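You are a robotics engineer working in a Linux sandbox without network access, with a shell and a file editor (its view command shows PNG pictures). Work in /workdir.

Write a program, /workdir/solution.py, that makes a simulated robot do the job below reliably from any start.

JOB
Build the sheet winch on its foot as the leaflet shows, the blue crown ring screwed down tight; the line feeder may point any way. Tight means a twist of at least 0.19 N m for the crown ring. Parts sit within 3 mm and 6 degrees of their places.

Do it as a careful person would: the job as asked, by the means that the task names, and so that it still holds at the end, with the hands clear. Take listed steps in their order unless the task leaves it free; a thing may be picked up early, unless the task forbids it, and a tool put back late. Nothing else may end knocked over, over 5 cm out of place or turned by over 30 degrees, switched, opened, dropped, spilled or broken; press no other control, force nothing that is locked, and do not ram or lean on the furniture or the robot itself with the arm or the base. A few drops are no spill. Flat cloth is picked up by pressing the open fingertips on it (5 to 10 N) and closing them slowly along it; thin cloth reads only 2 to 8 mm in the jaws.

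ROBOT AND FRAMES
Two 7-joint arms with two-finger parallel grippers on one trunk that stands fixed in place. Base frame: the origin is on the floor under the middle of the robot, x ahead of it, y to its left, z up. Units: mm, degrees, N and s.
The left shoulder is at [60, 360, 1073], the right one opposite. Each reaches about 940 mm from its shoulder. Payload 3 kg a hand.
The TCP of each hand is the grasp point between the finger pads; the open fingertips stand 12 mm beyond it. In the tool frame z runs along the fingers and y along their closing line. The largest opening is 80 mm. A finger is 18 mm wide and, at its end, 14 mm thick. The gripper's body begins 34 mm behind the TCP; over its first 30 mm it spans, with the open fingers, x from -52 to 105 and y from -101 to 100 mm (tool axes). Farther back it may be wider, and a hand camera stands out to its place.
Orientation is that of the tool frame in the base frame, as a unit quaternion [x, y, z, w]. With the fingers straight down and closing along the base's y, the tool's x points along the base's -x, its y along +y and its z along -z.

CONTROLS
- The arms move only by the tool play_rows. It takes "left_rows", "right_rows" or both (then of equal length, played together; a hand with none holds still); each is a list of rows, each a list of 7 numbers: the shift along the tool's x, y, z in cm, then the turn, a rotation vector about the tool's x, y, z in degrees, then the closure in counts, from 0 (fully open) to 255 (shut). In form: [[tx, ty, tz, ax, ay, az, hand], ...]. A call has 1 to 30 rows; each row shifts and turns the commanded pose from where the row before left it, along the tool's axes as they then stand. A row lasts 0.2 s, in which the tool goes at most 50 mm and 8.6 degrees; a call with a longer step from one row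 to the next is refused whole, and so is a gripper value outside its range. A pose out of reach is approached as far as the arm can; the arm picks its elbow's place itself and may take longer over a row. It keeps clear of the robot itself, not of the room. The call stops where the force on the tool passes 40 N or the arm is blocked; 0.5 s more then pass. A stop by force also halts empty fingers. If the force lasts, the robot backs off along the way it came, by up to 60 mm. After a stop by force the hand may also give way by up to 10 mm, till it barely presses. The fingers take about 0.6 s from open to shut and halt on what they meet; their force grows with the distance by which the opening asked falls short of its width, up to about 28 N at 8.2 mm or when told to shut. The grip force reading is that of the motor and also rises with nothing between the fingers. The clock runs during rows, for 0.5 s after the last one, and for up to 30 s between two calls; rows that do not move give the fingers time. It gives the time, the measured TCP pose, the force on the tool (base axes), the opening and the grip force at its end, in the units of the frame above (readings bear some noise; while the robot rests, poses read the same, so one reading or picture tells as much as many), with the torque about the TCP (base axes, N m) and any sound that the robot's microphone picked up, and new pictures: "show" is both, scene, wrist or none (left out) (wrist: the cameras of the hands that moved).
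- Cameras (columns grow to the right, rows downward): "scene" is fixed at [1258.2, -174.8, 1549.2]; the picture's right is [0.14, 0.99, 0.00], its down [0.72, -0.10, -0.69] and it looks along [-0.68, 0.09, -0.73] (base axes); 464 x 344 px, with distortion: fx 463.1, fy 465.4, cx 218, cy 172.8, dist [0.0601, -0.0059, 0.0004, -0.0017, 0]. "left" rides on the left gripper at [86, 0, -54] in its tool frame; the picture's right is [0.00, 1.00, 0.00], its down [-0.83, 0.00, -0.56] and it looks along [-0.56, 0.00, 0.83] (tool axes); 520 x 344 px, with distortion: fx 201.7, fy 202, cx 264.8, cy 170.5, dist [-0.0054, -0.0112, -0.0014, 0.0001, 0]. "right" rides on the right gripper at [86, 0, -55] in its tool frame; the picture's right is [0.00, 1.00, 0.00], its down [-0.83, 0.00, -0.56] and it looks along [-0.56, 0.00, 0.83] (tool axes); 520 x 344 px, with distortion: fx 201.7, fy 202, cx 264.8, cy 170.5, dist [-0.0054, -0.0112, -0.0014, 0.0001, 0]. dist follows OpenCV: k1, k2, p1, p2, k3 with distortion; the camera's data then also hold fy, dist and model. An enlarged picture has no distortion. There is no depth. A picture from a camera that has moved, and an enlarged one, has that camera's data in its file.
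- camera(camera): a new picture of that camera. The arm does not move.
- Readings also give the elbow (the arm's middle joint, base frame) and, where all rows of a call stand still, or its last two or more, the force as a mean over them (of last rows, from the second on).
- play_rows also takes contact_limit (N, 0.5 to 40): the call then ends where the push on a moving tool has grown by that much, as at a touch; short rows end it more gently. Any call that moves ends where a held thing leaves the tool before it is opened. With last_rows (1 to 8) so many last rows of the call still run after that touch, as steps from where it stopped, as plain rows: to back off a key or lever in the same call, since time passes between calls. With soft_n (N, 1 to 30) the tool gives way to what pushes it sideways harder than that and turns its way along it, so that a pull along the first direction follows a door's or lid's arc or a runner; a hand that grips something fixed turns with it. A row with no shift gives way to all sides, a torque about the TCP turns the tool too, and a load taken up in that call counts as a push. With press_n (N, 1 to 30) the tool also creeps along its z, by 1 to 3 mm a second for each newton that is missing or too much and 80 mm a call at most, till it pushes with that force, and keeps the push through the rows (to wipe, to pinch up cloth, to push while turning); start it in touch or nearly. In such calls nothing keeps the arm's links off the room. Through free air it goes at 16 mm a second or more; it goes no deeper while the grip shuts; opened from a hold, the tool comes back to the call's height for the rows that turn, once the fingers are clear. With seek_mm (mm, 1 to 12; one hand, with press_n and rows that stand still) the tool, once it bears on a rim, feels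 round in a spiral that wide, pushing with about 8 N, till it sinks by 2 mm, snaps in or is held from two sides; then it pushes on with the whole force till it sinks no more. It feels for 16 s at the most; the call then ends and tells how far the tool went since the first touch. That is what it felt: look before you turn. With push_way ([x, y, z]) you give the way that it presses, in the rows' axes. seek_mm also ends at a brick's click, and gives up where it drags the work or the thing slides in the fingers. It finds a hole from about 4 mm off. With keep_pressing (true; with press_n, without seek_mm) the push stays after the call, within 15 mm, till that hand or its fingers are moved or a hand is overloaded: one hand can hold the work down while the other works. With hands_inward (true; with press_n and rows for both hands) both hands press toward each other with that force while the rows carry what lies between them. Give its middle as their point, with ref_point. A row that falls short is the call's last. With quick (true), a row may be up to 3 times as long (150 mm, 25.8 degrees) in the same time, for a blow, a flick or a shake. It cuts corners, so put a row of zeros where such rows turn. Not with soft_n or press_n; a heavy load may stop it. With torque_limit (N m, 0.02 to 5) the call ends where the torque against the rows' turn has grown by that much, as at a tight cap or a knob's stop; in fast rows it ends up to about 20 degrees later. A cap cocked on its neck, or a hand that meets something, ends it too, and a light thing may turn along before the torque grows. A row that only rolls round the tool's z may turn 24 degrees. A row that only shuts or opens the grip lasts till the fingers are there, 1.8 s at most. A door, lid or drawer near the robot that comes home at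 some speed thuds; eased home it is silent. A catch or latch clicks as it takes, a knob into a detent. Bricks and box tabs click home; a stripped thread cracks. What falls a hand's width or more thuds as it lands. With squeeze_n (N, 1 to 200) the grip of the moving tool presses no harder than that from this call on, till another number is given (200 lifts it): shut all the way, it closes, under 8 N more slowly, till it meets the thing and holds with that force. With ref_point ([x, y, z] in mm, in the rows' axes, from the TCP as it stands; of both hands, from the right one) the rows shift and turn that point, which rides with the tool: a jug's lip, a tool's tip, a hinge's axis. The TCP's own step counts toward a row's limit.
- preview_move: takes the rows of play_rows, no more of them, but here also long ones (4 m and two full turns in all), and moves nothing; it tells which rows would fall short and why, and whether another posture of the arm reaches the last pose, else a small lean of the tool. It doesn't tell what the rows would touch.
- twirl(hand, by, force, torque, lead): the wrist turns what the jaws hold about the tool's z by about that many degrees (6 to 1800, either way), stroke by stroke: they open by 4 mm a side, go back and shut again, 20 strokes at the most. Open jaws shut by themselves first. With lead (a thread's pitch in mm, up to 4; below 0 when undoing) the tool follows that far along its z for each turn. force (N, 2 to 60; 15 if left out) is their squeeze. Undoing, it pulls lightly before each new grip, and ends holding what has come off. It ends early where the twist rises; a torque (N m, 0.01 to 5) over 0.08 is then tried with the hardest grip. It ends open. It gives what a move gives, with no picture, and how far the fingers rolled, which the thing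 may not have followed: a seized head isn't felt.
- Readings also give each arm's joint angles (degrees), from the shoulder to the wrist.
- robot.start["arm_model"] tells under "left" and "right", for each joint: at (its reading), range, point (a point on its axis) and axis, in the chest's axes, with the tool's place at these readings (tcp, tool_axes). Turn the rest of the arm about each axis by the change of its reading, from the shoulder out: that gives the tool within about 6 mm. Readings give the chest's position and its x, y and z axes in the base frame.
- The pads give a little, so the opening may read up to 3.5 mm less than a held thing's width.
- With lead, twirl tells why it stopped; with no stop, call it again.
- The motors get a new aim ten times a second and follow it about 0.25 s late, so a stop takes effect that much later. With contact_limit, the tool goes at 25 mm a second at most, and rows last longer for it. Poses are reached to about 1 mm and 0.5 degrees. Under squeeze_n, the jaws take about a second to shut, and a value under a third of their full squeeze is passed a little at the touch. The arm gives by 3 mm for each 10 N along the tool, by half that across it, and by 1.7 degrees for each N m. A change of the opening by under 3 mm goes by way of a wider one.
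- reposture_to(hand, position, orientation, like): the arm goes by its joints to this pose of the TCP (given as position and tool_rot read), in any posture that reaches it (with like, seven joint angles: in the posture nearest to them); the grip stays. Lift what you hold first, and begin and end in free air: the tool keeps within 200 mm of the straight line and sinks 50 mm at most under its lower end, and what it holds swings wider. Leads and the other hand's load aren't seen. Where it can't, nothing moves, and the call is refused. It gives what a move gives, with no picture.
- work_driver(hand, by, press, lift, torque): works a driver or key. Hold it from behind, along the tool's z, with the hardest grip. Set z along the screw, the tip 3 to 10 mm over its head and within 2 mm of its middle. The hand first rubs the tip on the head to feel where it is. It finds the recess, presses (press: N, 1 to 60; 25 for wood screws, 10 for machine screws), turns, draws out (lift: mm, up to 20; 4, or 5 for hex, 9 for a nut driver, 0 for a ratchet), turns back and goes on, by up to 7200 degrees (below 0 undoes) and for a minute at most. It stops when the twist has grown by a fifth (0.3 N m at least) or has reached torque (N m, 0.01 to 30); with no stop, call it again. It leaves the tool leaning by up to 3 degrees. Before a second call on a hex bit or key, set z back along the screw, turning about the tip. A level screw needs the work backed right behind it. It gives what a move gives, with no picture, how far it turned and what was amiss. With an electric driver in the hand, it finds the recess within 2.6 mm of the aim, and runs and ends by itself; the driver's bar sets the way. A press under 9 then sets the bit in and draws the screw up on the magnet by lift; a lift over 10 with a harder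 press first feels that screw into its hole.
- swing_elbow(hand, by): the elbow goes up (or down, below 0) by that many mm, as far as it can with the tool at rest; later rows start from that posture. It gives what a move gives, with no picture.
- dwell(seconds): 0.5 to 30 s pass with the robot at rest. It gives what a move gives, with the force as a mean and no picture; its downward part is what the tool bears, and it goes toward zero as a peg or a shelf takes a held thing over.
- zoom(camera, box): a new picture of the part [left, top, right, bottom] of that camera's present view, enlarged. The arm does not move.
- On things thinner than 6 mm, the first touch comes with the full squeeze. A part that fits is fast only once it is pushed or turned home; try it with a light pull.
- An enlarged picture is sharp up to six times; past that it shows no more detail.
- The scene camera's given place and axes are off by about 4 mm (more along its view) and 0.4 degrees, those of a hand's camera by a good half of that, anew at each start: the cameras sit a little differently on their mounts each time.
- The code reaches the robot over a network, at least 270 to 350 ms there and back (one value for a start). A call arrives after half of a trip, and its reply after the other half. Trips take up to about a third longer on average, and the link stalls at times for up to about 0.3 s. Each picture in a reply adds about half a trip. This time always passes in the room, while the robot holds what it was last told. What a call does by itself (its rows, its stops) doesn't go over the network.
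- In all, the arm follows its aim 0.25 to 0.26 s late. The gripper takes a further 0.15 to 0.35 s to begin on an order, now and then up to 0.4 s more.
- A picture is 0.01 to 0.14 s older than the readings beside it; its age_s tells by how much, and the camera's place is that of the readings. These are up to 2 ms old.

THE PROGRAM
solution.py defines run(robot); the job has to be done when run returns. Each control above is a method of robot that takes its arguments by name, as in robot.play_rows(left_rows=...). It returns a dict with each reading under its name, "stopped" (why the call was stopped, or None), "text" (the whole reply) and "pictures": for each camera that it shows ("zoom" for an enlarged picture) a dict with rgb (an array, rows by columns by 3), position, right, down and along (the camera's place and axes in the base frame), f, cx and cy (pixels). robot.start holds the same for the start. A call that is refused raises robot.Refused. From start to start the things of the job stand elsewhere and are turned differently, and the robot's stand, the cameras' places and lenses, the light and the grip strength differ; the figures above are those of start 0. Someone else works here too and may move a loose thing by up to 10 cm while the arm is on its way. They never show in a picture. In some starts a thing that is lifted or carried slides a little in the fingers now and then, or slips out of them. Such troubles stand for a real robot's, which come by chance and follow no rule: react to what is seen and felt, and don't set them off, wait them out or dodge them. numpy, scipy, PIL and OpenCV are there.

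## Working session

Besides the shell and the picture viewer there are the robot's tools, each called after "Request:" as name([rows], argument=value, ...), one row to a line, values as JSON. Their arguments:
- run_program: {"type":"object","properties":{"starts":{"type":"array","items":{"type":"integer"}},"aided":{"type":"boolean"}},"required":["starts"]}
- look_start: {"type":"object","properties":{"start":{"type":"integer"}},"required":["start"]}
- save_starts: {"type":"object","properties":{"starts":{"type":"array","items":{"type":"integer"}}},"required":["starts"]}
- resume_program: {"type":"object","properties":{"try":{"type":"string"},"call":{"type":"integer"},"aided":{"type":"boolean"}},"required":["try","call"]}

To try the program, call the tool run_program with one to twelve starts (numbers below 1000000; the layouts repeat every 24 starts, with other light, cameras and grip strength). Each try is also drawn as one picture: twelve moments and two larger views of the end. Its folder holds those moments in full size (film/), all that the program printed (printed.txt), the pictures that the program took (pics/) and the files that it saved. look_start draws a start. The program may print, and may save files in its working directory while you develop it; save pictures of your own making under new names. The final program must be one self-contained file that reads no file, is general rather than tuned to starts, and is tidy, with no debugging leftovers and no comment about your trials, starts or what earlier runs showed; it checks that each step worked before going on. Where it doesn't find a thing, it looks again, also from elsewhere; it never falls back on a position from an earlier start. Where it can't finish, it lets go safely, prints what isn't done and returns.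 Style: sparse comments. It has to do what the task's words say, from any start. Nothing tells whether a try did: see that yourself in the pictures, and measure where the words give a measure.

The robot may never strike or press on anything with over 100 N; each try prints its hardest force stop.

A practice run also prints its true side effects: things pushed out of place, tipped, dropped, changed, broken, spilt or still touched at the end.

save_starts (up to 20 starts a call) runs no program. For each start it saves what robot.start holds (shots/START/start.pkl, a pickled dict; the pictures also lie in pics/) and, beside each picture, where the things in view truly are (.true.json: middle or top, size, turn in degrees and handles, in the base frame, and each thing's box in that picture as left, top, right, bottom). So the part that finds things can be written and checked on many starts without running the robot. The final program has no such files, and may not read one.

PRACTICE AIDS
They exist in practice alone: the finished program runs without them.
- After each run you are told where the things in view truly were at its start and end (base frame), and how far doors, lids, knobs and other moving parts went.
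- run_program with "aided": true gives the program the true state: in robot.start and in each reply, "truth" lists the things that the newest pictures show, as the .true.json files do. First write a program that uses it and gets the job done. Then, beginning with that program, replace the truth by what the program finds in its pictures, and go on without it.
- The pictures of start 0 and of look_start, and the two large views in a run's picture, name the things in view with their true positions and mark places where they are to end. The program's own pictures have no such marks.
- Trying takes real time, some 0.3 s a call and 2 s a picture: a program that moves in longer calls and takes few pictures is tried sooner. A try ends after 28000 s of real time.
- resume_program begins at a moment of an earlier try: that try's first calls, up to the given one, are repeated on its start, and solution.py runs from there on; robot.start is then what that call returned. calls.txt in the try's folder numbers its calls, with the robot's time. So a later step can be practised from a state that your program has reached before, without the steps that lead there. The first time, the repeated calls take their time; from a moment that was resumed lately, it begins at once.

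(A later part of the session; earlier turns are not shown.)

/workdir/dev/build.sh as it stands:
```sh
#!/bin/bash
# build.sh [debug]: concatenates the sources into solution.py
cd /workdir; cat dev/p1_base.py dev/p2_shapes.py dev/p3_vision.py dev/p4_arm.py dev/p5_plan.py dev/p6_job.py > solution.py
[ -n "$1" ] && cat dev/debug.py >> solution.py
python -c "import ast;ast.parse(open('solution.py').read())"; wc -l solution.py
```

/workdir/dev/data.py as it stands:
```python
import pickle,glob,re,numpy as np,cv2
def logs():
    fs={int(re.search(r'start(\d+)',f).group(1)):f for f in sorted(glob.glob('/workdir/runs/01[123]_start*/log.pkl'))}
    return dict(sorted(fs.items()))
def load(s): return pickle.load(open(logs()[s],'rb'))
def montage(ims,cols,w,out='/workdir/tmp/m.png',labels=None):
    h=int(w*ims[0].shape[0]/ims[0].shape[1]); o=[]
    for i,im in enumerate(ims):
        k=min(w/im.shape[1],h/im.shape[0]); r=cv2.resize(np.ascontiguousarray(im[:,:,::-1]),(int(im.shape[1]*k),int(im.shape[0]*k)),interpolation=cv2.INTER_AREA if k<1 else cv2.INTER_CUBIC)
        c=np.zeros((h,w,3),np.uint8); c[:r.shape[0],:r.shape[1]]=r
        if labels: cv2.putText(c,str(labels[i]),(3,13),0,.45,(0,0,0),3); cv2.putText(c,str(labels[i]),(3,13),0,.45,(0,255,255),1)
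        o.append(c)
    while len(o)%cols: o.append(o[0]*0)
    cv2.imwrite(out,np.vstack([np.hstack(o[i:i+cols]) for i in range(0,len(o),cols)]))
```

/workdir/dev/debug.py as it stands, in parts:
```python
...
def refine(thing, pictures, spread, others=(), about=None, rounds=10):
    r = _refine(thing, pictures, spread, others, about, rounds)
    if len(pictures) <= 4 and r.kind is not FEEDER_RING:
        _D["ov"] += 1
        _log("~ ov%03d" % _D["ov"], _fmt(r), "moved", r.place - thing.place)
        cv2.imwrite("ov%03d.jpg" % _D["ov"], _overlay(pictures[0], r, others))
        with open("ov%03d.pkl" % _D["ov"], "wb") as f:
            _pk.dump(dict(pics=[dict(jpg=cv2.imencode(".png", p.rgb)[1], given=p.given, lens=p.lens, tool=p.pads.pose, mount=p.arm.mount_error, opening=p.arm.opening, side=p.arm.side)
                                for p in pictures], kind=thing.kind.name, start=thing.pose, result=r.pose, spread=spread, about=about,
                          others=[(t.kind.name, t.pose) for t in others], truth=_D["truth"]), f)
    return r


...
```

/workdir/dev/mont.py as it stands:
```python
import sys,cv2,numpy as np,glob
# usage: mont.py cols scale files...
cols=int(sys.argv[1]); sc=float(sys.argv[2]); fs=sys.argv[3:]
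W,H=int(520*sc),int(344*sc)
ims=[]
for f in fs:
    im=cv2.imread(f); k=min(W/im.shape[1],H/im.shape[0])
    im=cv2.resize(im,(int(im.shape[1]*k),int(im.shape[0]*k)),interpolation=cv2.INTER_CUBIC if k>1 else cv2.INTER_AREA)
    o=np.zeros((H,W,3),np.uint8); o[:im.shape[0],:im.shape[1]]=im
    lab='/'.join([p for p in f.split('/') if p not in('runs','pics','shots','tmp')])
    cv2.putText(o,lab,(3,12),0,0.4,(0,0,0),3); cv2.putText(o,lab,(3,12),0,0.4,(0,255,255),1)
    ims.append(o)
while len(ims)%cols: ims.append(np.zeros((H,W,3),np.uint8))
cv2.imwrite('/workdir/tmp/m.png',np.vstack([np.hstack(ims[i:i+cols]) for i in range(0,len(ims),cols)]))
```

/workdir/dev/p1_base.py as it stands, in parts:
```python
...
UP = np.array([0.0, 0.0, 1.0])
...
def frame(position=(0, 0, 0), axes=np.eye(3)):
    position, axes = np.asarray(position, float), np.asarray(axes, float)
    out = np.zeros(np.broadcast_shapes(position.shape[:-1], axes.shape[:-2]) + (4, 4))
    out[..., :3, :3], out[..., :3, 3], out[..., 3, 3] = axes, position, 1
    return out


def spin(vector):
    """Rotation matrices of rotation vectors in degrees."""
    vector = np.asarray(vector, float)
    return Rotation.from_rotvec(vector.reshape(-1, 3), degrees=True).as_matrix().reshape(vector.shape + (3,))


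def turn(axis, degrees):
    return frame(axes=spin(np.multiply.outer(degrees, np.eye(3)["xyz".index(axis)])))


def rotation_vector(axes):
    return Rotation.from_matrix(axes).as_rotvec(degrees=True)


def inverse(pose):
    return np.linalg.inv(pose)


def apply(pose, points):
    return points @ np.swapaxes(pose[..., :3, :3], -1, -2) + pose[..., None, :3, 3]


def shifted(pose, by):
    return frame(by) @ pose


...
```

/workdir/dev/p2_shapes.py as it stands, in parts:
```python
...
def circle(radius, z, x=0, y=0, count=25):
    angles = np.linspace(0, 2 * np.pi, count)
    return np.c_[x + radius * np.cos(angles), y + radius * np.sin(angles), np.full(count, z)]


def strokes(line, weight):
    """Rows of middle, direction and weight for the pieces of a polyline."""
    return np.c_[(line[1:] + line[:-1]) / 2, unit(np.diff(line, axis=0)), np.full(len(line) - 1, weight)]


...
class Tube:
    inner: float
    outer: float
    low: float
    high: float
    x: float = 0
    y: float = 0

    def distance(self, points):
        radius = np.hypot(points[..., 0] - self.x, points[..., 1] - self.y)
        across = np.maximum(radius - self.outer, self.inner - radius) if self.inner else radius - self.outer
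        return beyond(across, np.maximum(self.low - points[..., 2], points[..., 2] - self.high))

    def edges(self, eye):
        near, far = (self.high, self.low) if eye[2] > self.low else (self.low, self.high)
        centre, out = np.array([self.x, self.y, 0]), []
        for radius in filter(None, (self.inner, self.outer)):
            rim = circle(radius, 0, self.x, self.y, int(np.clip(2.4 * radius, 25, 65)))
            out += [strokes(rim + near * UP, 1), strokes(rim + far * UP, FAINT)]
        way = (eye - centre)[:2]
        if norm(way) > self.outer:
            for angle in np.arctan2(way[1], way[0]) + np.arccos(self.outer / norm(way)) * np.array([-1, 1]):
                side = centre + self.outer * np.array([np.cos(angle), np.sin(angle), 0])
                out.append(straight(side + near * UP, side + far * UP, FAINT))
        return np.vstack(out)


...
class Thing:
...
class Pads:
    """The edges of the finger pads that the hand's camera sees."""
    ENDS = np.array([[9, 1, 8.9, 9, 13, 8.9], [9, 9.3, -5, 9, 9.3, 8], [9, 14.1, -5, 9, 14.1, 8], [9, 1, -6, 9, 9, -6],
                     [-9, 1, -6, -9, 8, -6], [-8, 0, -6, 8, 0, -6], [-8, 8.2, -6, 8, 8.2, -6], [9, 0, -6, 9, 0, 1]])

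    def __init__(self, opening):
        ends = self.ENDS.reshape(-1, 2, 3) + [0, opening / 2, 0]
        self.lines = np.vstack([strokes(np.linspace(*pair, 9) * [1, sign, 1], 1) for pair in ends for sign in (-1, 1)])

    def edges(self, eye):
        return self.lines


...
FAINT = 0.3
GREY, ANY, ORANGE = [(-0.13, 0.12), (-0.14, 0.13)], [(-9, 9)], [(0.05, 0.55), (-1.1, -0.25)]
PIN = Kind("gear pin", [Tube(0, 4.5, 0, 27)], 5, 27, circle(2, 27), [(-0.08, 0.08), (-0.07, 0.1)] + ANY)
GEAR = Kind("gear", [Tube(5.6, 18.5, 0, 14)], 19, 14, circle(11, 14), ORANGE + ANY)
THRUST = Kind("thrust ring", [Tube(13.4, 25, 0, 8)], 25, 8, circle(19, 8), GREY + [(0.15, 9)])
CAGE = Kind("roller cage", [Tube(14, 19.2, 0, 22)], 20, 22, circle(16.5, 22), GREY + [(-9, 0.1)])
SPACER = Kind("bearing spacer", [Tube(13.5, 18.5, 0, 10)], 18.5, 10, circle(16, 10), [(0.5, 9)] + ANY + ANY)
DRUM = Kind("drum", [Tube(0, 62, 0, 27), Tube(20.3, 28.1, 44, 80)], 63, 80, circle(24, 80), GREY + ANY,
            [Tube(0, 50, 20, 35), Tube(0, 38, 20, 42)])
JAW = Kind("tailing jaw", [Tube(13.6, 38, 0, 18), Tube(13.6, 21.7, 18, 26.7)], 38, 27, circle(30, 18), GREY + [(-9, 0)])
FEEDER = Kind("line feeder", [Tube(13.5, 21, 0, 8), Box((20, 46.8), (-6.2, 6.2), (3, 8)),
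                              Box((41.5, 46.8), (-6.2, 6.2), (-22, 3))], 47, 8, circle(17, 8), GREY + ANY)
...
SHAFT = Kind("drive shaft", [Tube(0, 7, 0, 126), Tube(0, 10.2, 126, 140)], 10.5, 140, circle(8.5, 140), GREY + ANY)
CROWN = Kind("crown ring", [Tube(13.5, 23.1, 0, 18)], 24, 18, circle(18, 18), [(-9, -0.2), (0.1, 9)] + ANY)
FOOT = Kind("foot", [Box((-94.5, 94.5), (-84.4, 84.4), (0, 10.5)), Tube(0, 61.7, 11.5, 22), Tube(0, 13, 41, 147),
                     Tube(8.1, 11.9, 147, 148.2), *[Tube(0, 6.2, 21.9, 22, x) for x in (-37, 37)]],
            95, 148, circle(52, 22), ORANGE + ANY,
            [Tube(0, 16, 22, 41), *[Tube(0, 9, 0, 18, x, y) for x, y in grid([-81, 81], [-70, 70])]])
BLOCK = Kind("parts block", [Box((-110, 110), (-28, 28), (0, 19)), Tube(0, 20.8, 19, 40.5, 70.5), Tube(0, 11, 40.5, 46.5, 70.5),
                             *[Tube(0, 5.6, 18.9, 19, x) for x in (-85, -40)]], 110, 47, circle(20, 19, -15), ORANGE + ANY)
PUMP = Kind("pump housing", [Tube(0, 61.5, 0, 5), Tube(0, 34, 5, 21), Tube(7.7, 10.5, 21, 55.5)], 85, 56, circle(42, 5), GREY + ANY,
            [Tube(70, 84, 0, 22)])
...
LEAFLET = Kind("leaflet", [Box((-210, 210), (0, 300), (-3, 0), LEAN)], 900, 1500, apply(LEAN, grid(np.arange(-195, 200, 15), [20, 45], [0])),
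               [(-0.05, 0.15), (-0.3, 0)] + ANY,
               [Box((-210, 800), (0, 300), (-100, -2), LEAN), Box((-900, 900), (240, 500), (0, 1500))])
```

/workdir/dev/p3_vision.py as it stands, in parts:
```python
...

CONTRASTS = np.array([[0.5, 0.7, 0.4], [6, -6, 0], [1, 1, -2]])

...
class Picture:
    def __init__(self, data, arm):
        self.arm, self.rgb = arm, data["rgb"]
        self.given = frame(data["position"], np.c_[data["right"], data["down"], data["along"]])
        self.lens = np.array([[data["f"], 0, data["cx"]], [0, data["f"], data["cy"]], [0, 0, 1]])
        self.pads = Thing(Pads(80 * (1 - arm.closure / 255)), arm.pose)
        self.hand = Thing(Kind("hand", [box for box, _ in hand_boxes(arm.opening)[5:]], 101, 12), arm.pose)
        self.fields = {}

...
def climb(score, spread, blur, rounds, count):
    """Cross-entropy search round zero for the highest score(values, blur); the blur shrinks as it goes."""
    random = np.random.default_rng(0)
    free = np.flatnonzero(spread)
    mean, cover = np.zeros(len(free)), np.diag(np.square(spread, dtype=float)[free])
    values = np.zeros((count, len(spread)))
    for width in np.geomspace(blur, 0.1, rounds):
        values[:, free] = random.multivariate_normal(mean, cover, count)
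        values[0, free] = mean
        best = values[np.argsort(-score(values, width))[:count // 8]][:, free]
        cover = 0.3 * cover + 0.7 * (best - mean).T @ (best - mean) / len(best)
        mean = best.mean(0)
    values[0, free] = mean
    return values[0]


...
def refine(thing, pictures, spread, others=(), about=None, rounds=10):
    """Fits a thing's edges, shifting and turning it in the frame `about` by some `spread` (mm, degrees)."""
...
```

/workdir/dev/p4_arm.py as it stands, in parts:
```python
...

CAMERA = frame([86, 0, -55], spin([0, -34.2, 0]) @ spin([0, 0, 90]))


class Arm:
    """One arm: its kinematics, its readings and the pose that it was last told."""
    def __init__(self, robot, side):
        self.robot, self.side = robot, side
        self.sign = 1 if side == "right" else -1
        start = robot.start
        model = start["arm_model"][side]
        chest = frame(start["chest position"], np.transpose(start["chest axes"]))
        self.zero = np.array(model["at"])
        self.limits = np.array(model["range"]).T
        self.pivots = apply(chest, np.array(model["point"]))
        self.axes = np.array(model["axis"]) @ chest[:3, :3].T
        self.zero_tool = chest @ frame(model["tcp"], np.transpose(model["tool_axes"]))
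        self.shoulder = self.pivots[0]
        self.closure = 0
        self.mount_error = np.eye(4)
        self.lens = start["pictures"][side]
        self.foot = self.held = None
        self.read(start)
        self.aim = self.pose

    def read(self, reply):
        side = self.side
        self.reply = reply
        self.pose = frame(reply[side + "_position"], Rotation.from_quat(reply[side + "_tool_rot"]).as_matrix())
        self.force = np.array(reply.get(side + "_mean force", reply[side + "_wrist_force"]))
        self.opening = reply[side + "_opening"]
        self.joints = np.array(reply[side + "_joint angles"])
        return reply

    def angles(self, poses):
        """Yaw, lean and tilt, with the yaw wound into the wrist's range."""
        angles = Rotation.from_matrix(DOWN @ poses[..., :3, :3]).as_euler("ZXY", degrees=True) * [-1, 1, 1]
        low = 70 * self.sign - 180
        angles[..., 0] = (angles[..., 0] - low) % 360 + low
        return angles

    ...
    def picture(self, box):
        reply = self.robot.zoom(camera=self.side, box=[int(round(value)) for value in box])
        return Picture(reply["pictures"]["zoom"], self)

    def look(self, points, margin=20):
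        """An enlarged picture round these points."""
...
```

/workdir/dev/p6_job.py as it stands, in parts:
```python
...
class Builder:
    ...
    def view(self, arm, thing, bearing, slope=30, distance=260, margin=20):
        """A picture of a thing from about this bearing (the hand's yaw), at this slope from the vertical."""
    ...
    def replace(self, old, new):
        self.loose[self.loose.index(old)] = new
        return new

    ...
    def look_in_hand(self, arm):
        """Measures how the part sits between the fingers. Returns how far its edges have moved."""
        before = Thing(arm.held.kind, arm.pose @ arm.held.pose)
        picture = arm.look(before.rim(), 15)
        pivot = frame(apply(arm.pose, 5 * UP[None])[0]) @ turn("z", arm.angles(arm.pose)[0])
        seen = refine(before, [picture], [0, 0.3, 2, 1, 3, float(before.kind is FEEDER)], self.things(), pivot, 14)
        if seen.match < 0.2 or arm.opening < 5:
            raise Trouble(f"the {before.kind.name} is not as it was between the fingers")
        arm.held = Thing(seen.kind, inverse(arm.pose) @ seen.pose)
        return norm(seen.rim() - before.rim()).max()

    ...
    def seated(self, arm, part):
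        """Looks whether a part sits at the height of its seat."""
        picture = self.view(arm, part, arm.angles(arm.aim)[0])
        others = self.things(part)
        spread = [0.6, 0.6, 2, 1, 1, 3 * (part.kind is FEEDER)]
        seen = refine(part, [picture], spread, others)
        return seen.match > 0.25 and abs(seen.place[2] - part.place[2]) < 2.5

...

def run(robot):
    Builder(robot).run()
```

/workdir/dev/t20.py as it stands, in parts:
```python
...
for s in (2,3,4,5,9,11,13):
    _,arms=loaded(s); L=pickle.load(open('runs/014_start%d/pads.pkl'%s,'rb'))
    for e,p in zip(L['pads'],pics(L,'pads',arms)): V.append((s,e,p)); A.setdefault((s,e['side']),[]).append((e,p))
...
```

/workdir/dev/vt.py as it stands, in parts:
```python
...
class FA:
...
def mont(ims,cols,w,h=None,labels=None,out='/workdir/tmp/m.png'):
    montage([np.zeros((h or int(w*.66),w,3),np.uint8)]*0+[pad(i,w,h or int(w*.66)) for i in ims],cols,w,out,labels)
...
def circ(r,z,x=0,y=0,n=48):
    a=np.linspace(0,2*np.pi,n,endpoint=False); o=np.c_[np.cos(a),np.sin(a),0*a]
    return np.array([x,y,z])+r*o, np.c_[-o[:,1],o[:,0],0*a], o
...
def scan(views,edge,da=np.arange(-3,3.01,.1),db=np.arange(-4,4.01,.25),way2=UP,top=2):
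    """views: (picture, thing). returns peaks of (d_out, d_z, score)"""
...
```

Request:
run_program(starts=[4,2], aided=true)

```text
start 4: the program ran to its end; ended at 148 s after 66 calls; force stops 0; side effects: none; picture: runs/015_start4/film.png
truly, at the start (base frame, mm): gear pin middle [408.0, 48.0, 738.0], turned 178.0 degrees; winch gear middle [329.0, 90.0, 732.0], turned -40.0 degrees; roller cage middle [427.0, -29.0, 736.0], turned -172.0 degrees; gear pin middle [481.0, -12.0, 738.0], turned 117.0 degrees; winch gear middle [436.0, -125.0, 732.0], turned -100.0 degrees; roller cage middle [457.0, 174.0, 736.0], turned 97.0 degrees; thrust ring middle [543.0, 208.0, 729.0], turned 177.0 degrees; bearing spacer middle [467.0, 51.0, 730.0], turned 119.0 degrees; winch drum middle [812.0, 133.0, 765.0], turned -19.0 degrees; tailing jaw middle [791.0, -123.0, 739.0], turned 4.0 degrees; line feeder middle [643.0, 215.0, 730.0], turned -89.0 degrees; drive shaft middle [614.0, -109.0, 799.0], turned 0.0 degrees; crown ring middle [828.0, -22.0, 734.0], turned 11.0 degrees; leaflet middle [676.0, 367.0, 858.0], turned -2.0 degrees; winch parts block middle [604.0, -109.0, 748.0], turned 0.0 degrees
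truly, at the end (base frame, mm): gear pin middle [408.0, 48.0, 738.0], turned 178.0 degrees; winch gear middle [329.0, 90.0, 732.0], turned -40.0 degrees; roller cage middle [427.0, -29.0, 736.0], turned -172.0 degrees; gear pin middle [573.0, 50.0, 750.0], turned 56.0 degrees; winch gear middle [436.0, -125.0, 732.0], turned -100.0 degrees; roller cage middle [457.0, 174.0, 736.0], turned 97.0 degrees; thrust ring middle [543.0, 208.0, 729.0], turned 177.0 degrees; bearing spacer middle [467.0, 51.0, 730.0], turned 119.0 degrees; winch drum middle [812.0, 133.0, 765.0], turned -19.0 degrees; tailing jaw middle [791.0, -123.0, 739.0], turned 4.0 degrees; line feeder middle [643.0, 215.0, 730.0], turned -89.0 degrees; drive shaft middle [614.0, -109.0, 799.0], turned 0.0 degrees; crown ring middle [828.0, -22.0, 734.0], turned 11.0 degrees; winch parts block middle [604.0, -109.0, 748.0], turned 0.0 degrees; leaflet middle [676.0, 367.0, 858.0], turned -2.0 degrees; pump housing middle [985.0, 2.0, 753.0], turned 0.0 degrees
le "solution.py", line 1122, in run
    self.fit(step)
    ~~~~~~~~^^^^^^
  File "solution.py", line 1193, in g
    r = f(self, *a, **k)
  File "solution.py", line 1098, in fit
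    raise Trouble(f"the {kind.name} does not sit in its place")
<run_path>.Trouble: the gear pin does not sit in its place

built 0 t 147.4

start 2: the program ran to its end; ended at 148 s after 65 calls; force stops 0; side effects: none; picture: runs/015_start2/film.png
truly, at the start (base frame, mm): gear pin middle [729.0, -44.0, 738.0], turned -132.0 degrees; winch gear middle [448.0, 65.0, 732.0], turned 173.0 degrees; roller cage middle [365.0, -25.0, 736.0], turned -167.0 degrees; gear pin middle [595.0, -69.0, 738.0], turned 73.0 degrees; winch gear middle [404.0, 235.0, 732.0], turned 92.0 degrees; roller cage middle [444.0, -23.0, 736.0], turned -59.0 degrees; thrust ring middle [488.0, 183.0, 729.0], turned -139.0 degrees; bearing spacer middle [322.0, 229.0, 730.0], turned 58.0 degrees; winch drum middle [797.0, 138.0, 765.0], turned -55.0 degrees; tailing jaw middle [828.0, -31.0, 739.0], turned -29.0 degrees; line feeder middle [339.0, -107.0, 730.0], turned -79.0 degrees; drive shaft middle [620.0, -110.0, 799.0], turned 0.0 degrees; crown ring middle [847.0, -132.0, 734.0], turned 78.0 degrees; leaflet middle [658.0, 374.0, 858.0], turned -1.0 degrees; winch parts block middle [610.0, -110.0, 748.0], turned 0.0 degrees
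truly, at the end (base frame, mm): gear pin middle [573.0, 50.0, 750.0], turned 180.0 degrees; winch gear middle [448.0, 65.0, 732.0], turned 173.0 degrees; roller cage middle [365.0, -25.0, 736.0], turned -167.0 degrees; gear pin middle [595.0, -69.0, 738.0], turned 73.0 degrees; winch gear middle [404.0, 235.0, 732.0], turned 92.0 degrees; roller cage middle [444.0, -23.0, 736.0], turned -59.0 degrees; thrust ring middle [488.0, 183.0, 729.0], turned -139.0 degrees; bearing spacer middle [322.0, 229.0, 730.0], turned 58.0 degrees; winch drum middle [797.0, 138.0, 765.0], turned -55.0 degrees; tailing jaw middle [828.0, -31.0, 739.0], turned -29.0 degrees; line feeder middle [339.0, -107.0, 730.0], turned -79.0 degrees; drive shaft middle [620.0, -110.0, 799.0], turned 0.0 degrees; crown ring middle [847.0, -132.0, 734.0], turned 78.0 degrees; winch parts block middle [610.0, -110.0, 748.0], turned 0.0 degrees; leaflet middle [658.0, 374.0, 858.0], turned -1.0 degrees; pump housing middle [985.0, 2.0, 753.0], turned 0.0 degrees
le "solution.py", line 1122, in run
    self.fit(step)
    ~~~~~~~~^^^^^^
  File "solution.py", line 1193, in g
    r = f(self, *a, **k)
  File "solution.py", line 1098, in fit
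    raise Trouble(f"the {kind.name} does not sit in its place")
<run_path>.Trouble: the gear pin does not sit in its place

built 0 t 146.9
```

```bash
cd /workdir && cat > dev/lg.sh <<'EOF'
#!/bin/bash
# lg.sh run [pattern]: compact log
grep -v -E "^ *[0-9.]+ #[0-9]+ +[a-z ]+@" /workdir/runs/$1/log.txt | grep -E "^ *[0-9.]+ #" | grep -E "${2:-.}" | sed -E 's/ +/ /g; s/\[ /[/g' | cut -c1-${3:-200}
EOF
chmod +x dev/lg.sh; dev/lg.sh 015_start4 "cal|~|creep|fingers|STOP"; dev/lg.sh 015_start2 "cal|~|creep|fingers|STOP"; python dev/mont.py 3 1 runs/015_start4/ov*.jpg runs/015_start2/ov*.jpg
```

```text
 115.0 #48 ~ ov001 gear pin@[479.4 -13.9 725. ] tilt0 m0.51 moved [-1. -2.1 0. ]
 117.2 #49 creep to [476.2 -14.6 770. ] err [0.7 0.3 0.1] [0.1 0.2 -0. ] lag [0.3 -1.2 -1.2] F [-0.2 0. 0.6]
 118.8 #50 creep to [476.2 -14.6 755.9] err [-0.9 -0.1 0.4] [0.3 -0.1 0. ] lag [-0.7 -1.3 -0.8] F [0.5 0. -0.1]
 120.0 #51 creep to [476.2 -14.6 750.9] err [0.7 -0.1 -0.4] [-0.4 -0.1 0.1] lag [-0. -1.4 -1.2] F [0.7 -0.8 -0.6]
 121.7 #52 fingers 0 -> 9.1 [476.9 -14.8 750.6][-168. -0. 10.] F [0.1 -0. 0.4]
 130.2 #57 ~ ov002 gear pin@[571. 49.2 757.5] tilt1 m0.38 moved [-1.2 -0.4 -3.1]
 131.8 #58 creep to [571.1 52.4 784.7] err [-0.5 -1.5 -0.3] [-0.1 0.4 0.2] lag [-0.4 -1.3 -2.7] F [-0.1 -0.5 -0.2]
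 133.0 #59 creep to [571.1 52.4 778.7] err [0.5 0.4 0.9] [-0.1 -0.2 -0.4] lag [0.1 -0.8 -1.7] F [-0.1 -0.1 0. ]
 134.7 #60 · play_ r {'contact_limit': 8} p [571.7, 52.5, 772.3] F [-0.7, -0.8, 1.5] o 9.1 STOP stopped in row 4 (right hand): the force stopped in row 4 (right hand): the force on the tool changed by
 134.7 #60 creep to [571.1 52.4 763.2] err [0.6 0.1 9.1] [0. -0.3 -0.1] lag [0. 0. 0.] F [-0.7 -0.8 1.5]
 139.8 #61 · play_ r {'press_n': 9, 'seek_mm': 4, 'push_way': [-0.20144516707243632, 0.0024246158524265093, 0.9794967921852149]} p [569.4, 54.4, 762.5] F [-0.5, -0.6, 0.5] o 9.1 STOP stopped in row 3 
 141.9 #62 fingers 20.1 -> 20.3 [569.4 54.4 762.5][132. -0. 11.] F [-0.1 0.1 -0.2]
 147.4 #66 ~ ov003 gear pin@[573.4 47.6 746.1] tilt7 m0.71 moved [1.4 -1.9 9.1]
 147.4 #66 Traceback (most recent call last):
 116.3 #47 ~ ov001 gear pin@[728.7 -43.2 725. ] tilt0 m0.53 moved [0.1 0.4 0. ]
 118.7 #48 creep to [725.5 -43.2 770. ] err [-0.1 1. 1.1] [-0.2 -0.1 -0. ] lag [-0.1 -0.4 -0.6] F [-0.2 0. 0.3]
 120.4 #49 creep to [725.5 -43.2 755.9] err [1.3 -1.1 -1.5] [0.2 0.2 0. ] lag [1.1 -1.5 -2.1] F [0.3 0.1 -0.2]
 121.6 #50 creep to [725.5 -43.2 750.9] err [-0.8 -0.6 1.2] [-0.2 -0.2 -0. ] lag [0.3 -2.2 -0.9] F [-0.9 0.2 0. ]
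 123.2 #51 fingers 0 -> 8.9 [724.7 -43.8 752.1][180. -0. 10.] F [0.1 -0.1 0.1]
 131.9 #56 ~ ov002 gear pin@[572.1 48.4 761.8] tilt5 m0.41 moved [-1.3 1.3 0.6]
 133.8 #57 creep to [570.3 53. 782.3] err [0.3 0.4 -0.1] [0.2 -0.2 0.3] lag [0.1 -2.5 -1.8] F [-0.7 -0.2 0.8]
 135.1 #58 creep to [570.3 53. 776.3] err [0.4 0.6 -0.7] [-0. 0.2 -0.2] lag [0.6 -1.9 -2.5] F [-0.7 0.4 0.4]
 136.7 #59 · play_ r {'contact_limit': 8} p [569.4, 54.0, 771.3] F [-1.4, -0.8, -1.5] o 8.9 STOP stopped in row 4 (right hand): the force stopped in row 4 (right hand): the force on the tool changed b
 136.7 #59 creep to [570.3 53. 760.8] err [-0.9 1. 10.5] [-0.1 0.2 -0.3] lag [0. 0. 0.] F [-1.4 -0.8 -1.5]
 139.7 #60 · play_ r {'press_n': 9, 'seek_mm': 4, 'push_way': [-0.25730269482680396, 0.022609123196936406, 0.9660663283559418]} p [568.9, 54.0, 763.7] F [-1.2, 0.4, 1.2] o 8.9 STOP stopped in row 3 (r
 141.2 #61 fingers 19.9 -> 19.5 [568.9 54. 763.7][132. 1. 15.] F [-0.3 0.1 0. ]
 146.9 #65 ~ ov003 gear pin@[575.1 49.4 746.1] tilt8 m0.72 moved [1.5 -0.7 9.1]
 146.9 #65 Traceback (most recent call last):
```

View /workdir/tmp/m.png

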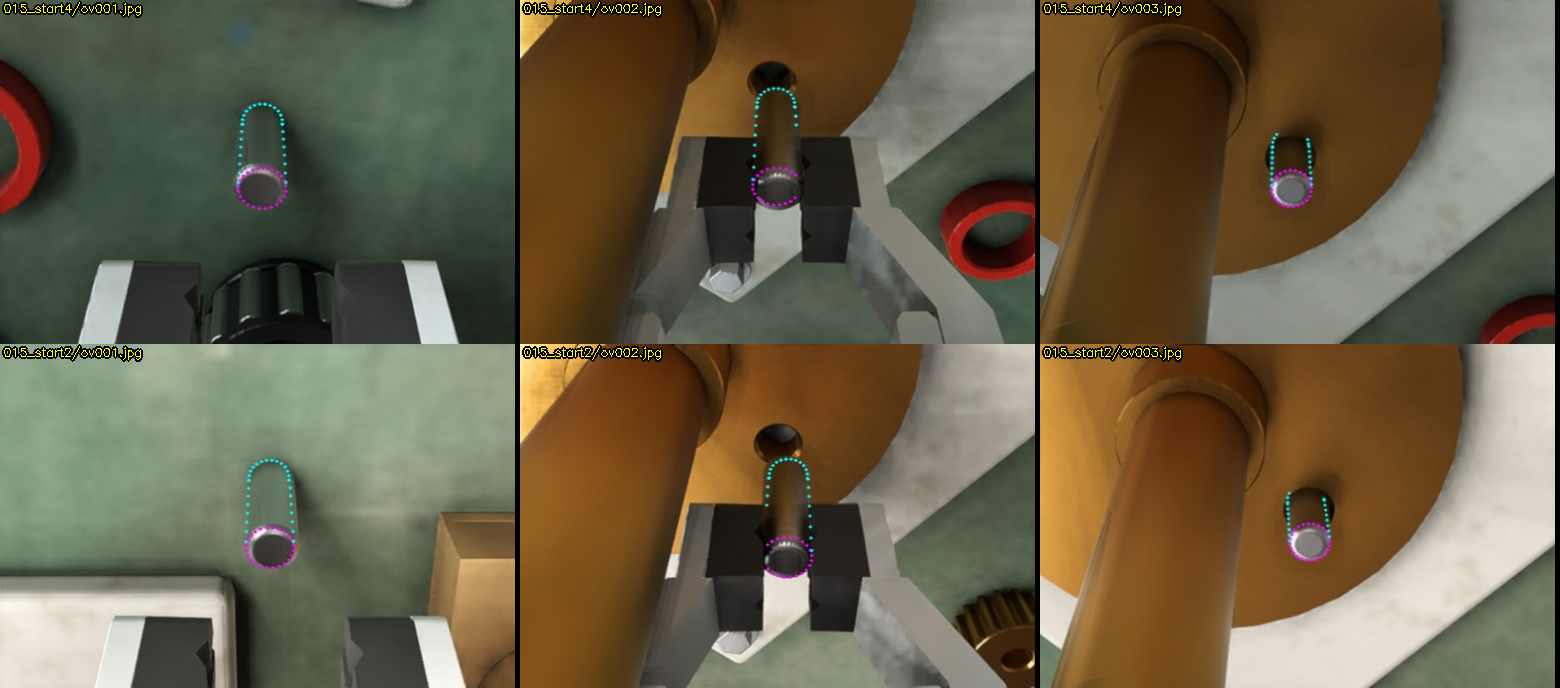

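```bash
cd /workdir && cat >> dev/vt.py <<'EOF'
KINDS={k.name:k for k in (PIN,GEAR,THRUST,CAGE,SPACER,DRUM,JAW,FEEDER,SHAFT,CROWN,FOOT,BLOCK,PUMP,LEAFLET)}
def ov(path):
    d=pickle.load(open(path,'rb')); P=[]
    for e in d['pics']:
        a=FA(e['side']); a.pose=e['tool']; a.opening=e['opening']; a.mount_error=e['mount']; g=e['given']; K=e['lens']
        P.append(Picture(dict(rgb=cv2.imdecode(e['jpg'],1),position=g[:3,3],right=g[:3,0],down=g[:3,1],along=g[:3,2],f=K[0,0],cx=K[0,2],cy=K[1,2]),a))
    d['P']=P; d['thing']=Thing(KINDS.get(d['kind']),d['result']); d['things']=[Thing(KINDS[n],p) for n,p in d['others'] if n in KINDS]
    return d
EOF
sed -i 's/#\[0-9\]+ +\[a-z \]+@"/#[0-9]+ {7,}[a-z ]+@"/' dev/lg.sh; dev/lg.sh 015_start4 "cal"; dev/lg.sh 015_start2 "cal"; grep " cal " runs/015_start*/log.txt | cut -c1-200; cat > dev/t21.py <<'EOF'
exec(open('/workdir/dev/vt.py').read())
for r in ('015_start4','015_start2'):
    for n in (2,3):
        d=ov('runs/%s/ov%03d.pkl'%(r,n)); f=[t for t in d['things'] if t.kind is FOOT][0]
        for sp in ([1.5,1.5,0,0,0,0],[1.5,1.5,1.5,0,0,0]):
            g=refine(f,d['P'],sp,[d['thing']],rounds=14); print(r,n,f.place,g.place-f.place,round(g.match,2))
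V=[]
for r in ('015_start4','015_start2','013_start4'):
    d=ov('runs/%s/ov001.pkl'%r); V.append((d['P'][0],d['thing']))
for v in V: print(scan([v],circ(4.5,27),np.arange(-1.5,1.5,.05),np.arange(-2,2,.1),top=3))
mont([cv2.resize(v[0].rgb[80:250,170:370],None,fx=3,fy=3,interpolation=cv2.INTER_CUBIC) for v in V],3,500,430)
EOF
python dev/t21.py
```

```text
 60.7 #34 cal left foot@[609.5 50.6 725. ] tilt0 m0.63 [-0.9 2.7 -0.3] [-0.3 1.2 -0.2] [0.17, 0.6]
 87.5 #45 cal right foot@[609.1 49.6 725. ] tilt0 m0.67 [-0.2 3.5 -1.6] [2. 1.3 -0.7] [0.62, 0.13]
 147.4 #66 Traceback (most recent call last):
 62.2 #33 cal left foot@[609.6 50.1 725. ] tilt0 m0.63 [0.9 -0.4 1.6] [-1.4 -0.7 -0.3] [0.47, 0.48]
 89.8 #44 cal right foot@[610.6 50. 725. ] tilt0 m0.68 [-1.2 0.2 -1.8] [-0.5 -1. 0.6] [0.24, 0.59]
 146.9 #65 Traceback (most recent call last):
runs/015_start2/log.txt:  62.2 #33     cal left foot@[609.6  50.1 725. ] tilt0 m0.63 [ 0.9 -0.4  1.6] [-1.4 -0.7 -0.3] [0.47, 0.48]
runs/015_start2/log.txt:  89.8 #44     cal right foot@[610.6  50.  725. ] tilt0 m0.68 [-1.2  0.2 -1.8] [-0.5 -1.   0.6] [0.24, 0.59]
runs/015_start4/log.txt:  60.7 #34     cal left foot@[609.5  50.6 725. ] tilt0 m0.63 [-0.9  2.7 -0.3] [-0.3  1.2 -0.2] [0.17, 0.6]
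runs/015_start4/log.txt:  87.5 #45     cal right foot@[609.1  49.6 725. ] tilt0 m0.67 [-0.2  3.5 -1.6] [ 2.   1.3 -0.7] [0.62, 0.13]
015_start4 2 [609.06  49.58 725.  ] [-0.68  1.13  0.  ] 0.52
015_start4 2 [609.06  49.58 725.  ] [-0.85  1.32 -0.43] 0.55
015_start4 3 [609.06  49.58 725.  ] [-0.74  0.18  0.  ] 0.68
015_start4 3 [609.06  49.58 725.  ] [-0.64  0.09  0.2 ] 0.68
015_start2 2 [610.6   50.05 725.  ] [-0.64  0.82  0.  ] 0.54
015_start2 2 [610.6   50.05 725.  ] [-0.72  0.96 -0.26] 0.55
015_start2 3 [610.6   50.05 725.  ] [-0.45  0.19  0.  ] 0.7
015_start2 3 [610.6   50.05 725.  ] [-0.48  0.22 -0.05] 0.7
-0.15 +0.00 (0.62) | +0.25 -0.90 (0.54)
-0.05 +0.00 (0.62) | -1.05 +0.80 (0.43) | -0.60 +1.20 (0.40)
-0.20 +0.00 (0.60) | -1.25 +0.30 (0.30) | -0.95 -1.00 (0.26)
```

```bash
cd /workdir && cat > dev/t22.py <<'EOF'
exec(open('/workdir/dev/vt.py').read())
for r in ('015_start4','015_start2'):
    for n in (1,2,3):
        d=ov('runs/%s/ov%03d.pkl'%(r,n)); e=d['pics'][0]; M=inverse(e['tool'])@e['given']; print(r,M[:3,3],rotation_vector(M[:3,:3]))
L=load(4)
for k in ('calib','survey'):
  for e in L[k][::1 if k=='calib' else 4]:
    p=e['pic']; M=inverse(e['pose'])@frame(p['position'],np.c_[p['right'],p['down'],p['along']]); print(k,e['side'],M[:3,3],rotation_vector(M[:3,:3]))
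print({k:v for k,v in p.items() if k!='rgb'})
print({k:v for k,v in L['start']['pictures']['right'].items() if k!='rgb'},L['start']['right_position'])
EOF
python dev/t22.py; ls runs/015_start4/pics | head -50 | tr '\n' ' '; sed -n 25,47p runs/015_start4/calls.txt | cut -c1-150
```

```text
015_start4 [ 85.19   1.3  -54.94] [-26.83 -26.95  87.12]
015_start4 [ 86.79   1.03 -53.99] [-27.12 -26.83  87.09]
015_start4 [ 86.75   1.34 -54.35] [-26.88 -26.85  87.12]
015_start2 [ 86.12  -0.85 -54.65] [-26.79 -26.82  87.12]
015_start2 [ 86.28  -0.96 -54.65] [-26.79 -26.76  87.14]
015_start2 [ 85.92  -0.88 -54.41] [-26.91 -26.7   87.26]
calib right [ 85.34   1.06 -54.86] [-26.85 -27.02  87.06]
calib right [ 86.39   1.03 -54.77] [-26.78 -26.73  87.06]
calib right [ 86.64  -0.52 -54.44] [-26.9  -26.59  87.04]
calib right [ 85.95  -1.6  -54.28] [-26.79 -26.66  87.  ]
calib left [ 86.46   0.01 -54.16] [-26.91 -27.04  87.13]
calib left [ 86.4    0.19 -54.42] [-26.82 -26.86  87.05]
calib left [ 86.01   0.12 -55.01] [-26.76 -26.79  86.99]
calib left [ 85.24   0.25 -54.51] [-26.68 -26.71  87.21]
survey right [ 85.68  -1.51 -54.76] [-26.69 -26.6   87.03]
survey right [ 85.4    1.43 -54.33] [-26.85 -27.03  87.21]
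survey left [ 85.35  -0.27 -55.02] [-26.71 -26.74  86.99]
survey left [ 86.26   0.19 -54.91] [-26.8  -26.96  87.04]
{'position': array([ 769.7,  140.4, 1159.9]), 'right': array([ 0., -1.,  0.]), 'down': array([-0.99, -0.  ,  0.16]), 'along': array([-0.16, -0.  , -0.99]), 'f': 500.0, 'cx': 519.3, 'cy': 441.5, 'age_s': 0.052}
{'position': array([ 541.3, -276. , 1153.7]), 'right': array([-0.,  1.,  0.]), 'down': array([0.83, 0.  , 0.56]), 'along': array([ 0.56,  0.  , -0.83]), 'f': 201.7, 'cx': 264.8, 'cy': 170.5, 'fy': 202.0, 'dist': array([-0.01, -0.01, -0.  ,  0.  ,  0.  ]), 'model': 'radial', 'age_s': 0.048} [627.0, -275.1, 1099.2]
000_left.json 000_left.png 000_right.json 000_right.png 000_scene.json 000_scene.png 005_zoom.json 005_zoom.png 006_zoom.json 006_zoom.png 007_zoom.json 007_zoom.png 008_zoom.json 008_zoom.png 011_zoom.json 011_zoom.png 012_zoom.json 012_zoom.png 013_zoom.json 013_zoom.png 014_zoom.json 014_zoom.png 019_zoom.json 019_zoom.png 020_zoom.json 020_zoom.png 021_zoom.json 021_zoom.png 022_zoom.json 022_zoom.png 025_zoom.json 025_zoom.png 026_zoom.json 026_zoom.png 027_zoom.json 027_zoom.png 028_zoom.json 028_zoom.png 031_zoom.json 031_zoom.png 033_zoom.json 033_zoom.png 034_zoom.json 034_zoom.png 037_zoom.json 037_zoom.png 038_zoom.json 038_zoom.png 040_zoom.json 040_zoom.png 25 48.3 s play_rows
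26 48.6 s zoom
27 52.3 s play_rows
28 52.6 s zoom
29 53.1 s zoom
30 56.4 s play_rows
31 56.7 s zoom
32 57.2 s zoom
33 60.7 s play_rows
34 61.0 s zoom
35 71.2 s play_rows
36 75.2 s play_rows
37 75.5 s zoom
38 79.2 s play_rows
39 79.5 s zoom
40 80.0 s zoom
41 83.2 s play_rows
42 83.6 s zoom
43 84.0 s zoom
44 87.5 s play_rows
45 87.9 s zoom
46 113.2 s play_rows
47 115.0 s play_rows
```

```bash
cd /workdir && cat > dev/t23.py <<'EOF'
exec(open('/workdir/dev/vt.py').read())
for s in list(logs())[:9]:
  L=load(s)
  for side in ('right','left'):
    E=[e for k in ('survey','calib','feeder') for e in L[k] if e['side']==side]
    A=np.vstack([np.c_[e['pose'][:3,:3],np.eye(3)] for e in E]); y=np.concatenate([np.array(e['pic']['position'])-e['pose'][:3,3] for e in E])
    x=np.linalg.lstsq(A,y,rcond=None)[0]; r=(y-A@x).reshape(-1,3)
    b=np.array([np.array(e['pic']['position'])-apply(e['pose'],np.array([[86,0,-54.5]]))[0] for e in E])
    rv=np.array([rotation_vector(e['pose'][:3,:3].T@np.c_[e['pic']['right'],e['pic']['down'],e['pic']['along']]) for e in E])
    print(s,side[0],x[:3],x[3:],r.std(0),'| fixed',b.mean(0),b.std(0),'|',rv.mean(0),rv.std(0))
EOF
python dev/t23.py
```

```text
0 r [ 85.63   0.02 -55.03] [-0.82  1.09 -0.7 ] [0.28 0.1  0.21] | fixed [-0.86  1.17 -0.32] [0.57 0.14 0.23] | [-26.82 -26.8   87.21] [0.12 0.11 0.1 ]
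0 l [ 85.22   0.07 -53.36] [-0.03 -0.29  1.47] [0.31 0.17 0.35] | fixed [ 0.05 -0.36  0.14] [0.41 0.31 0.35] | [-26.8  -26.83  87.17] [0.1  0.11 0.07]
2 r [ 85.52   0.2  -54.58] [ 1.01  0.33 -0.09] [0.08 0.2  0.39] | fixed [ 0.96  0.42 -0.17] [0.43 0.32 0.41] | [-26.78 -26.78  87.2 ] [0.09 0.09 0.1 ]
2 l [ 85.27  -0.02 -53.49] [-0.34  0.28  1.17] [0.27 0.14 0.37] | fixed [-0.28  0.21 -0.02] [0.43 0.2  0.38] | [-26.8  -26.8   87.12] [0.09 0.05 0.11]
3 r [ 85.63  -0.19 -54.47] [ 0.89  0.34 -0.04] [0.09 0.16 0.13] | fixed [ 0.92  0.4  -0.21] [0.31 0.27 0.16] | [-26.85 -26.77  87.11] [0.09 0.04 0.06]
3 l [ 85.63  -0.09 -55.55] [ 0.01  0.29 -0.69] [0.34 0.17 0.18] | fixed [-0.09  0.19  0.18] [0.76 0.22 0.21] | [-26.77 -26.74  87.01] [0.08 0.08 0.1 ]
4 r [ 85.63  -0.11 -55.04] [-0.09 -1.48 -0.42] [0.12 0.16 0.22] | fixed [-0.11 -1.41 -0.06] [0.5  0.31 0.21] | [-26.79 -26.79  87.11] [0.07 0.21 0.09]
4 l [ 85.77   0.02 -54.58] [ 0.49 -0.01  0.25] [0.19 0.19 0.18] | fixed [ 0.48 -0.06  0.25] [0.33 0.16 0.18] | [-26.77 -26.87  87.03] [0.08 0.14 0.07]
5 r [ 85.44  -0.1  -54.1 ] [ 0.12 -1.1   0.5 ] [0.18 0.11 0.17] | fixed [ 0.17 -1.06 -0.08] [0.4  0.18 0.19] | [-26.81 -26.78  87.09] [0.02 0.03 0.08]
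5 l [ 85.16   0.29 -53.27] [0.07 0.32 1.53] [0.22 0.28 0.38] | fixed [0.22 0.24 0.12] [0.38 0.42 0.47] | [-26.82 -26.8   87.  ] [0.03 0.08 0.09]
6 r [ 85.7   -0.12 -54.86] [-1.01 -0.34 -0.36] [0.09 0.22 0.13] | fixed [-1.   -0.31 -0.15] [0.45 0.22 0.12] | [-26.79 -26.75  87.07] [0.08 0.14 0.08]
6 l [ 85.41  -0.02 -53.34] [ 0.03 -0.13  1.56] [0.15 0.2  0.21] | fixed [ 0.11 -0.2   0.29] [0.33 0.22 0.18] | [-26.78 -26.78  87.  ] [0.11 0.09 0.1 ]
9 r [ 85.72   0.1  -54.69] [-0.04  0.94 -0.49] [0.26 0.23 0.25] | fixed [-0.07  0.99 -0.4 ] [0.35 0.32 0.26] | [-26.83 -26.78  87.08] [0.06 0.09 0.08]
9 l [ 85.66   0.01 -55.15] [-0.38 -0.27 -0.36] [0.14 0.13 0.15] | fixed [-0.42 -0.34  0.11] [0.53 0.24 0.14] | [-26.8  -26.85  86.93] [0.03 0.08 0.06]
10 r [ 85.66   0.13 -54.81] [-0.73 -0.68 -0.23] [0.09 0.2  0.19] | fixed [-0.75 -0.62 -0.05] [0.37 0.31 0.2 ] | [-26.75 -26.77  87.05] [0.04 0.09 0.09]
10 l [ 85.66   0.21 -54.65] [ 0.14 -0.29 -0.15] [0.18 0.13 0.23] | fixed [ 0.16 -0.31 -0.13] [0.4  0.22 0.28] | [-26.77 -26.86  87.03] [0.07 0.11 0.07]
11 r [ 85.11   0.11 -53.74] [1.21 0.02 1.11] [0.19 0.27 0.47] | fixed [1.24 0.12 0.1 ] [0.6  0.33 0.46] | [-26.78 -26.82  86.97] [0.04 0.13 0.07]
11 l [ 85.36  -0.06 -54.  ] [-0.06  0.38  0.73] [0.19 0.18 0.27] | fixed [-0.04  0.29  0.06] [0.43 0.24 0.33] | [-26.76 -26.8   86.9 ] [0.05 0.12 0.1 ]
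```

```bash
cd /workdir && cat > dev/t23.py <<'EOF'
exec(open('/workdir/dev/vt.py').read())
Ms=[]
for s in list(logs()):
  L=load(s)
  for side in ('right','left'):
    E=[e for k in ('survey','calib','feeder') for e in L[k] if e['side']==side]
    M=np.array([inverse(e['pose'])@frame(e['pic']['position'],np.c_[e['pic']['right'],e['pic']['down'],e['pic']['along']]) for e in E])
    p=L['start']['pictures'][side]; T=frame(L['start'][side+'_position'],Rotation.from_quat(L['start'][side+'_tool_rot']).as_matrix())
    M0=inverse(T)@frame(p['position'],np.c_[p['right'],p['down'],p['along']])
    Ms.append([*M[:,:3,3].mean(0),*rotation_vector(M[:,:3,:3]).mean(0),*M0[:3,3],*rotation_vector(M0[:3,:3])])
Ms=np.array(Ms); np.set_printoptions(precision=3); print(Ms.mean(0)); print(Ms.std(0)); print(rotation_vector(spin([0,-34.2,0])@spin([0,0,90]))); print(p['along'].tolist(),p['position'].tolist())
EOF
python dev/t23.py
sed -e "s/^    _,arms=loaded(s); L=pickle.load(open('runs\/014_start%d\/pads.pkl'%s,'rb'))/&\n    for e in L['pads']: q=e['pic']; e['pose']=frame(q['position'],np.c_[q['right'],q['down'],q['along']])@inverse(frame([85.6,0,-54.6],spin([0,-34.2,0])@spin([0,0,90])))/" dev/t20.py > dev/t20b.py; python dev/t20b.py
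```

```text
[ 85.599  -0.001 -54.616 -26.792 -26.801  87.06   85.668  -0.032 -54.621 -26.802 -26.783  87.051]
[0.163 0.156 0.171 0.029 0.04  0.072 0.537 0.607 0.195 0.07  0.064 0.056]
[-26.788 -26.788  87.076]
[0.5628, -0.001, -0.8266] [387.2, 342.7, 1111.0]
mean [-0.73 -0.09  0.54] std [0.46 0.17 0.3 ]
mean [-0.01 -0.06  0.01] std [0.46 0.19 0.28]
mean [-0.02 -0.06  0.02] std [0.46 0.19 0.28]
mean [-0.02 -0.06  0.02] std [0.46 0.19 0.28]
[9. 2. 9.] [ 9. 13.  9.] 0.7
[ 9.    9.35 -5.  ] [9.   9.35 8.  ] 0.74
[ 9.   14.15 -5.  ] [ 9.   14.15  8.  ] 0.51
[ 9.  1. -6.] [ 9.  9. -6.] 0.63
[-9.   1.  -5.8] [-9.   9.  -5.8] 0.51
[-8.  -0.1 -6. ] [ 8.  -0.1 -6. ] 0.38
[-8.    8.15 -6.  ] [ 8.    8.15 -6.  ] 0.66
[ 9.   -0.05 -5.  ] [ 9.   -0.05  0.  ] 0.68
(2, 'right') [-0.06  0.27 -0.13]
(2, 'left') [-0.17 -0.12 -0.03]
(3, 'right') [ 0.34 -0.11 -0.4 ]
(3, 'left') [-0.08 -0.23  0.07]
(4, 'right') [-0.57  0.32 -0.03]
(4, 'left') [ 0.47 -0.13 -0.21]
(5, 'right') [-0.42 -0.12  0.42]
(5, 'left') [0.51 0.16 0.15]
(9, 'right') [-0.21 -0.13 -0.25]
(9, 'left') [ 0.96 -0.15 -0.33]
(11, 'right') [-0.78 -0.05  0.45]
(11, 'left') [ 0.43 -0.42  0.09]
(13, 'right') [-0.25 -0.   -0.26]
(13, 'left') [-0.17 -0.14  0.45]
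```

```bash
cd /workdir && cat > dev/ed.py <<'EOF'
def sub(f,a,b,n=1):
    f='/workdir/dev/'+{'1':'p1_base','2':'p2_shapes','3':'p3_vision','4':'p4_arm','5':'p5_plan','6':'p6_job'}.get(f,f)+'.py'
    s=open(f).read(); assert a in s,(f,a); open(f,'w').write(s.replace(a,b) if n==0 else s.replace(a,b,n))
def between(f,a,b,new):
    f='/workdir/dev/'+{'1':'p1_base','2':'p2_shapes','3':'p3_vision','4':'p4_arm','5':'p5_plan','6':'p6_job'}.get(f,f)+'.py'
    s=open(f).read(); i=s.index(a); j=s.index(b,i+1) if b else len(s); open(f,'w').write(s[:i]+new+s[j:])
EOF
python - <<'EOF'
import sys; sys.path.insert(0,'/workdir/dev')
from ed import *
sub('4','''CAMERA = frame([86, 0, -55], spin([0, -34.2, 0]) @ spin([0, 0, 90]))


''','')
sub('3','''CONTRASTS =''','''CAMERA = frame([85.6, 0, -54.6], spin([0, -34.2, 0]) @ spin([0, 0, 90]))
CONTRASTS =''')
sub('3','''        self.pads = Thing(Pads(80 * (1 - arm.closure / 255)), arm.pose)
''','''        self.tool = self.given @ inverse(CAMERA)
        self.pads = Thing(Pads(80 * (1 - arm.closure / 255)), self.tool)
''')
sub('3','101, 12), arm.pose)','101, 12), self.tool)')
sub('4','''        self.foot = self.held = None
''','''        self.foot = self.held = None
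        self.bias = np.zeros(3)
''')
sub('4','''        self.pose = frame(reply[side + "_position"], Rotation''','''        self.pose = frame(reply[side + "_position"] + self.bias, Rotation''')
sub('4','''        return Picture(reply["pictures"]["zoom"], self)''','''        picture = Picture(reply["pictures"]["zoom"], self)
        # The tool's reading has a steady offset that the camera's place does not share.
        change = 0.2 * (picture.tool - self.pose)[:3, 3]
        self.bias, self.pose = self.bias + change, shifted(self.pose, change)
        return picture''')
sub('2','''    y: float = 0

    def distance''','''    y: float = 0
    bevel: float = 0

    def distance''')
sub('2','''        for radius in filter(None, (self.inner, self.outer)):
            rim = circle(radius, 0, self.x, self.y, int(np.clip(2.4 * radius, 25, 65)))
            out += [strokes(rim + near * UP, 1), strokes(rim + far * UP, FAINT)]''','''        for radius in filter(None, (self.inner, self.outer)):
            count = int(np.clip(2.4 * radius, 25, 65))
            lip = radius - self.bevel * (radius == self.outer)
            out += [strokes(circle(lip, near, self.x, self.y, count), 1),
                    strokes(circle(radius, far, self.x, self.y, count), FAINT)]''')
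sub('2','[Tube(0, 4.5, 0, 27)]','[Tube(0, 5, 0.3, 27, bevel=0.6)]')
sub('2','[9, 1, 8.9, 9, 13, 8.9]','[9, 1, 9, 9, 13, 9]')
sub('3','''        values[:, free] = random.multivariate_normal(mean, cover, count)''','''        values[:, free] = np.clip(random.multivariate_normal(mean, cover, count), -bound, bound)''')
sub('3','''    values = np.zeros((count, len(spread)))
''','''    values, bound = np.zeros((count, len(spread))), 3 * np.asarray(spread)[free]
''')
sub('6','''        before = Thing(arm.held.kind, arm.pose @ arm.held.pose)
        picture = arm.look(before.rim(), 15)
        pivot = frame(apply(arm.pose, 5 * UP[None])[0]) @ turn("z", arm.angles(arm.pose)[0])''','''        picture = arm.look(apply(arm.pose, arm.held.rim()), 15)
        before = Thing(arm.held.kind, picture.tool @ arm.held.pose)
        pivot = frame(apply(picture.tool, 2 * UP[None])[0]) @ turn("z", arm.angles(arm.pose)[0])''')
sub('6','inverse(arm.pose) @ seen.pose)\n        return norm','inverse(picture.tool) @ seen.pose)\n        return norm')
sub('6','''picture = self.view(arm, part, arm.angles(arm.aim)[0])''','''picture = self.view(arm, part, arm.angles(arm.aim)[0], 45, 220)''')
sub('6','''spread = [0.6, 0.6, 2, 1, 1, 3 * (part.kind is FEEDER)]''','''spread = [0.25, 0.25, 2, 0, 0, 3 * (part.kind is FEEDER)]''')
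sub('debug','''def run(robot):''','''_seated = Builder.seated
Builder.seated = lambda self, *a: _seated(self, *a) or True


def run(robot):''')
sub('debug','tool=p.pads.pose,','tool=p.tool,')
EOF
bash dev/build.sh debug
```

```text
1283 solution.py
```

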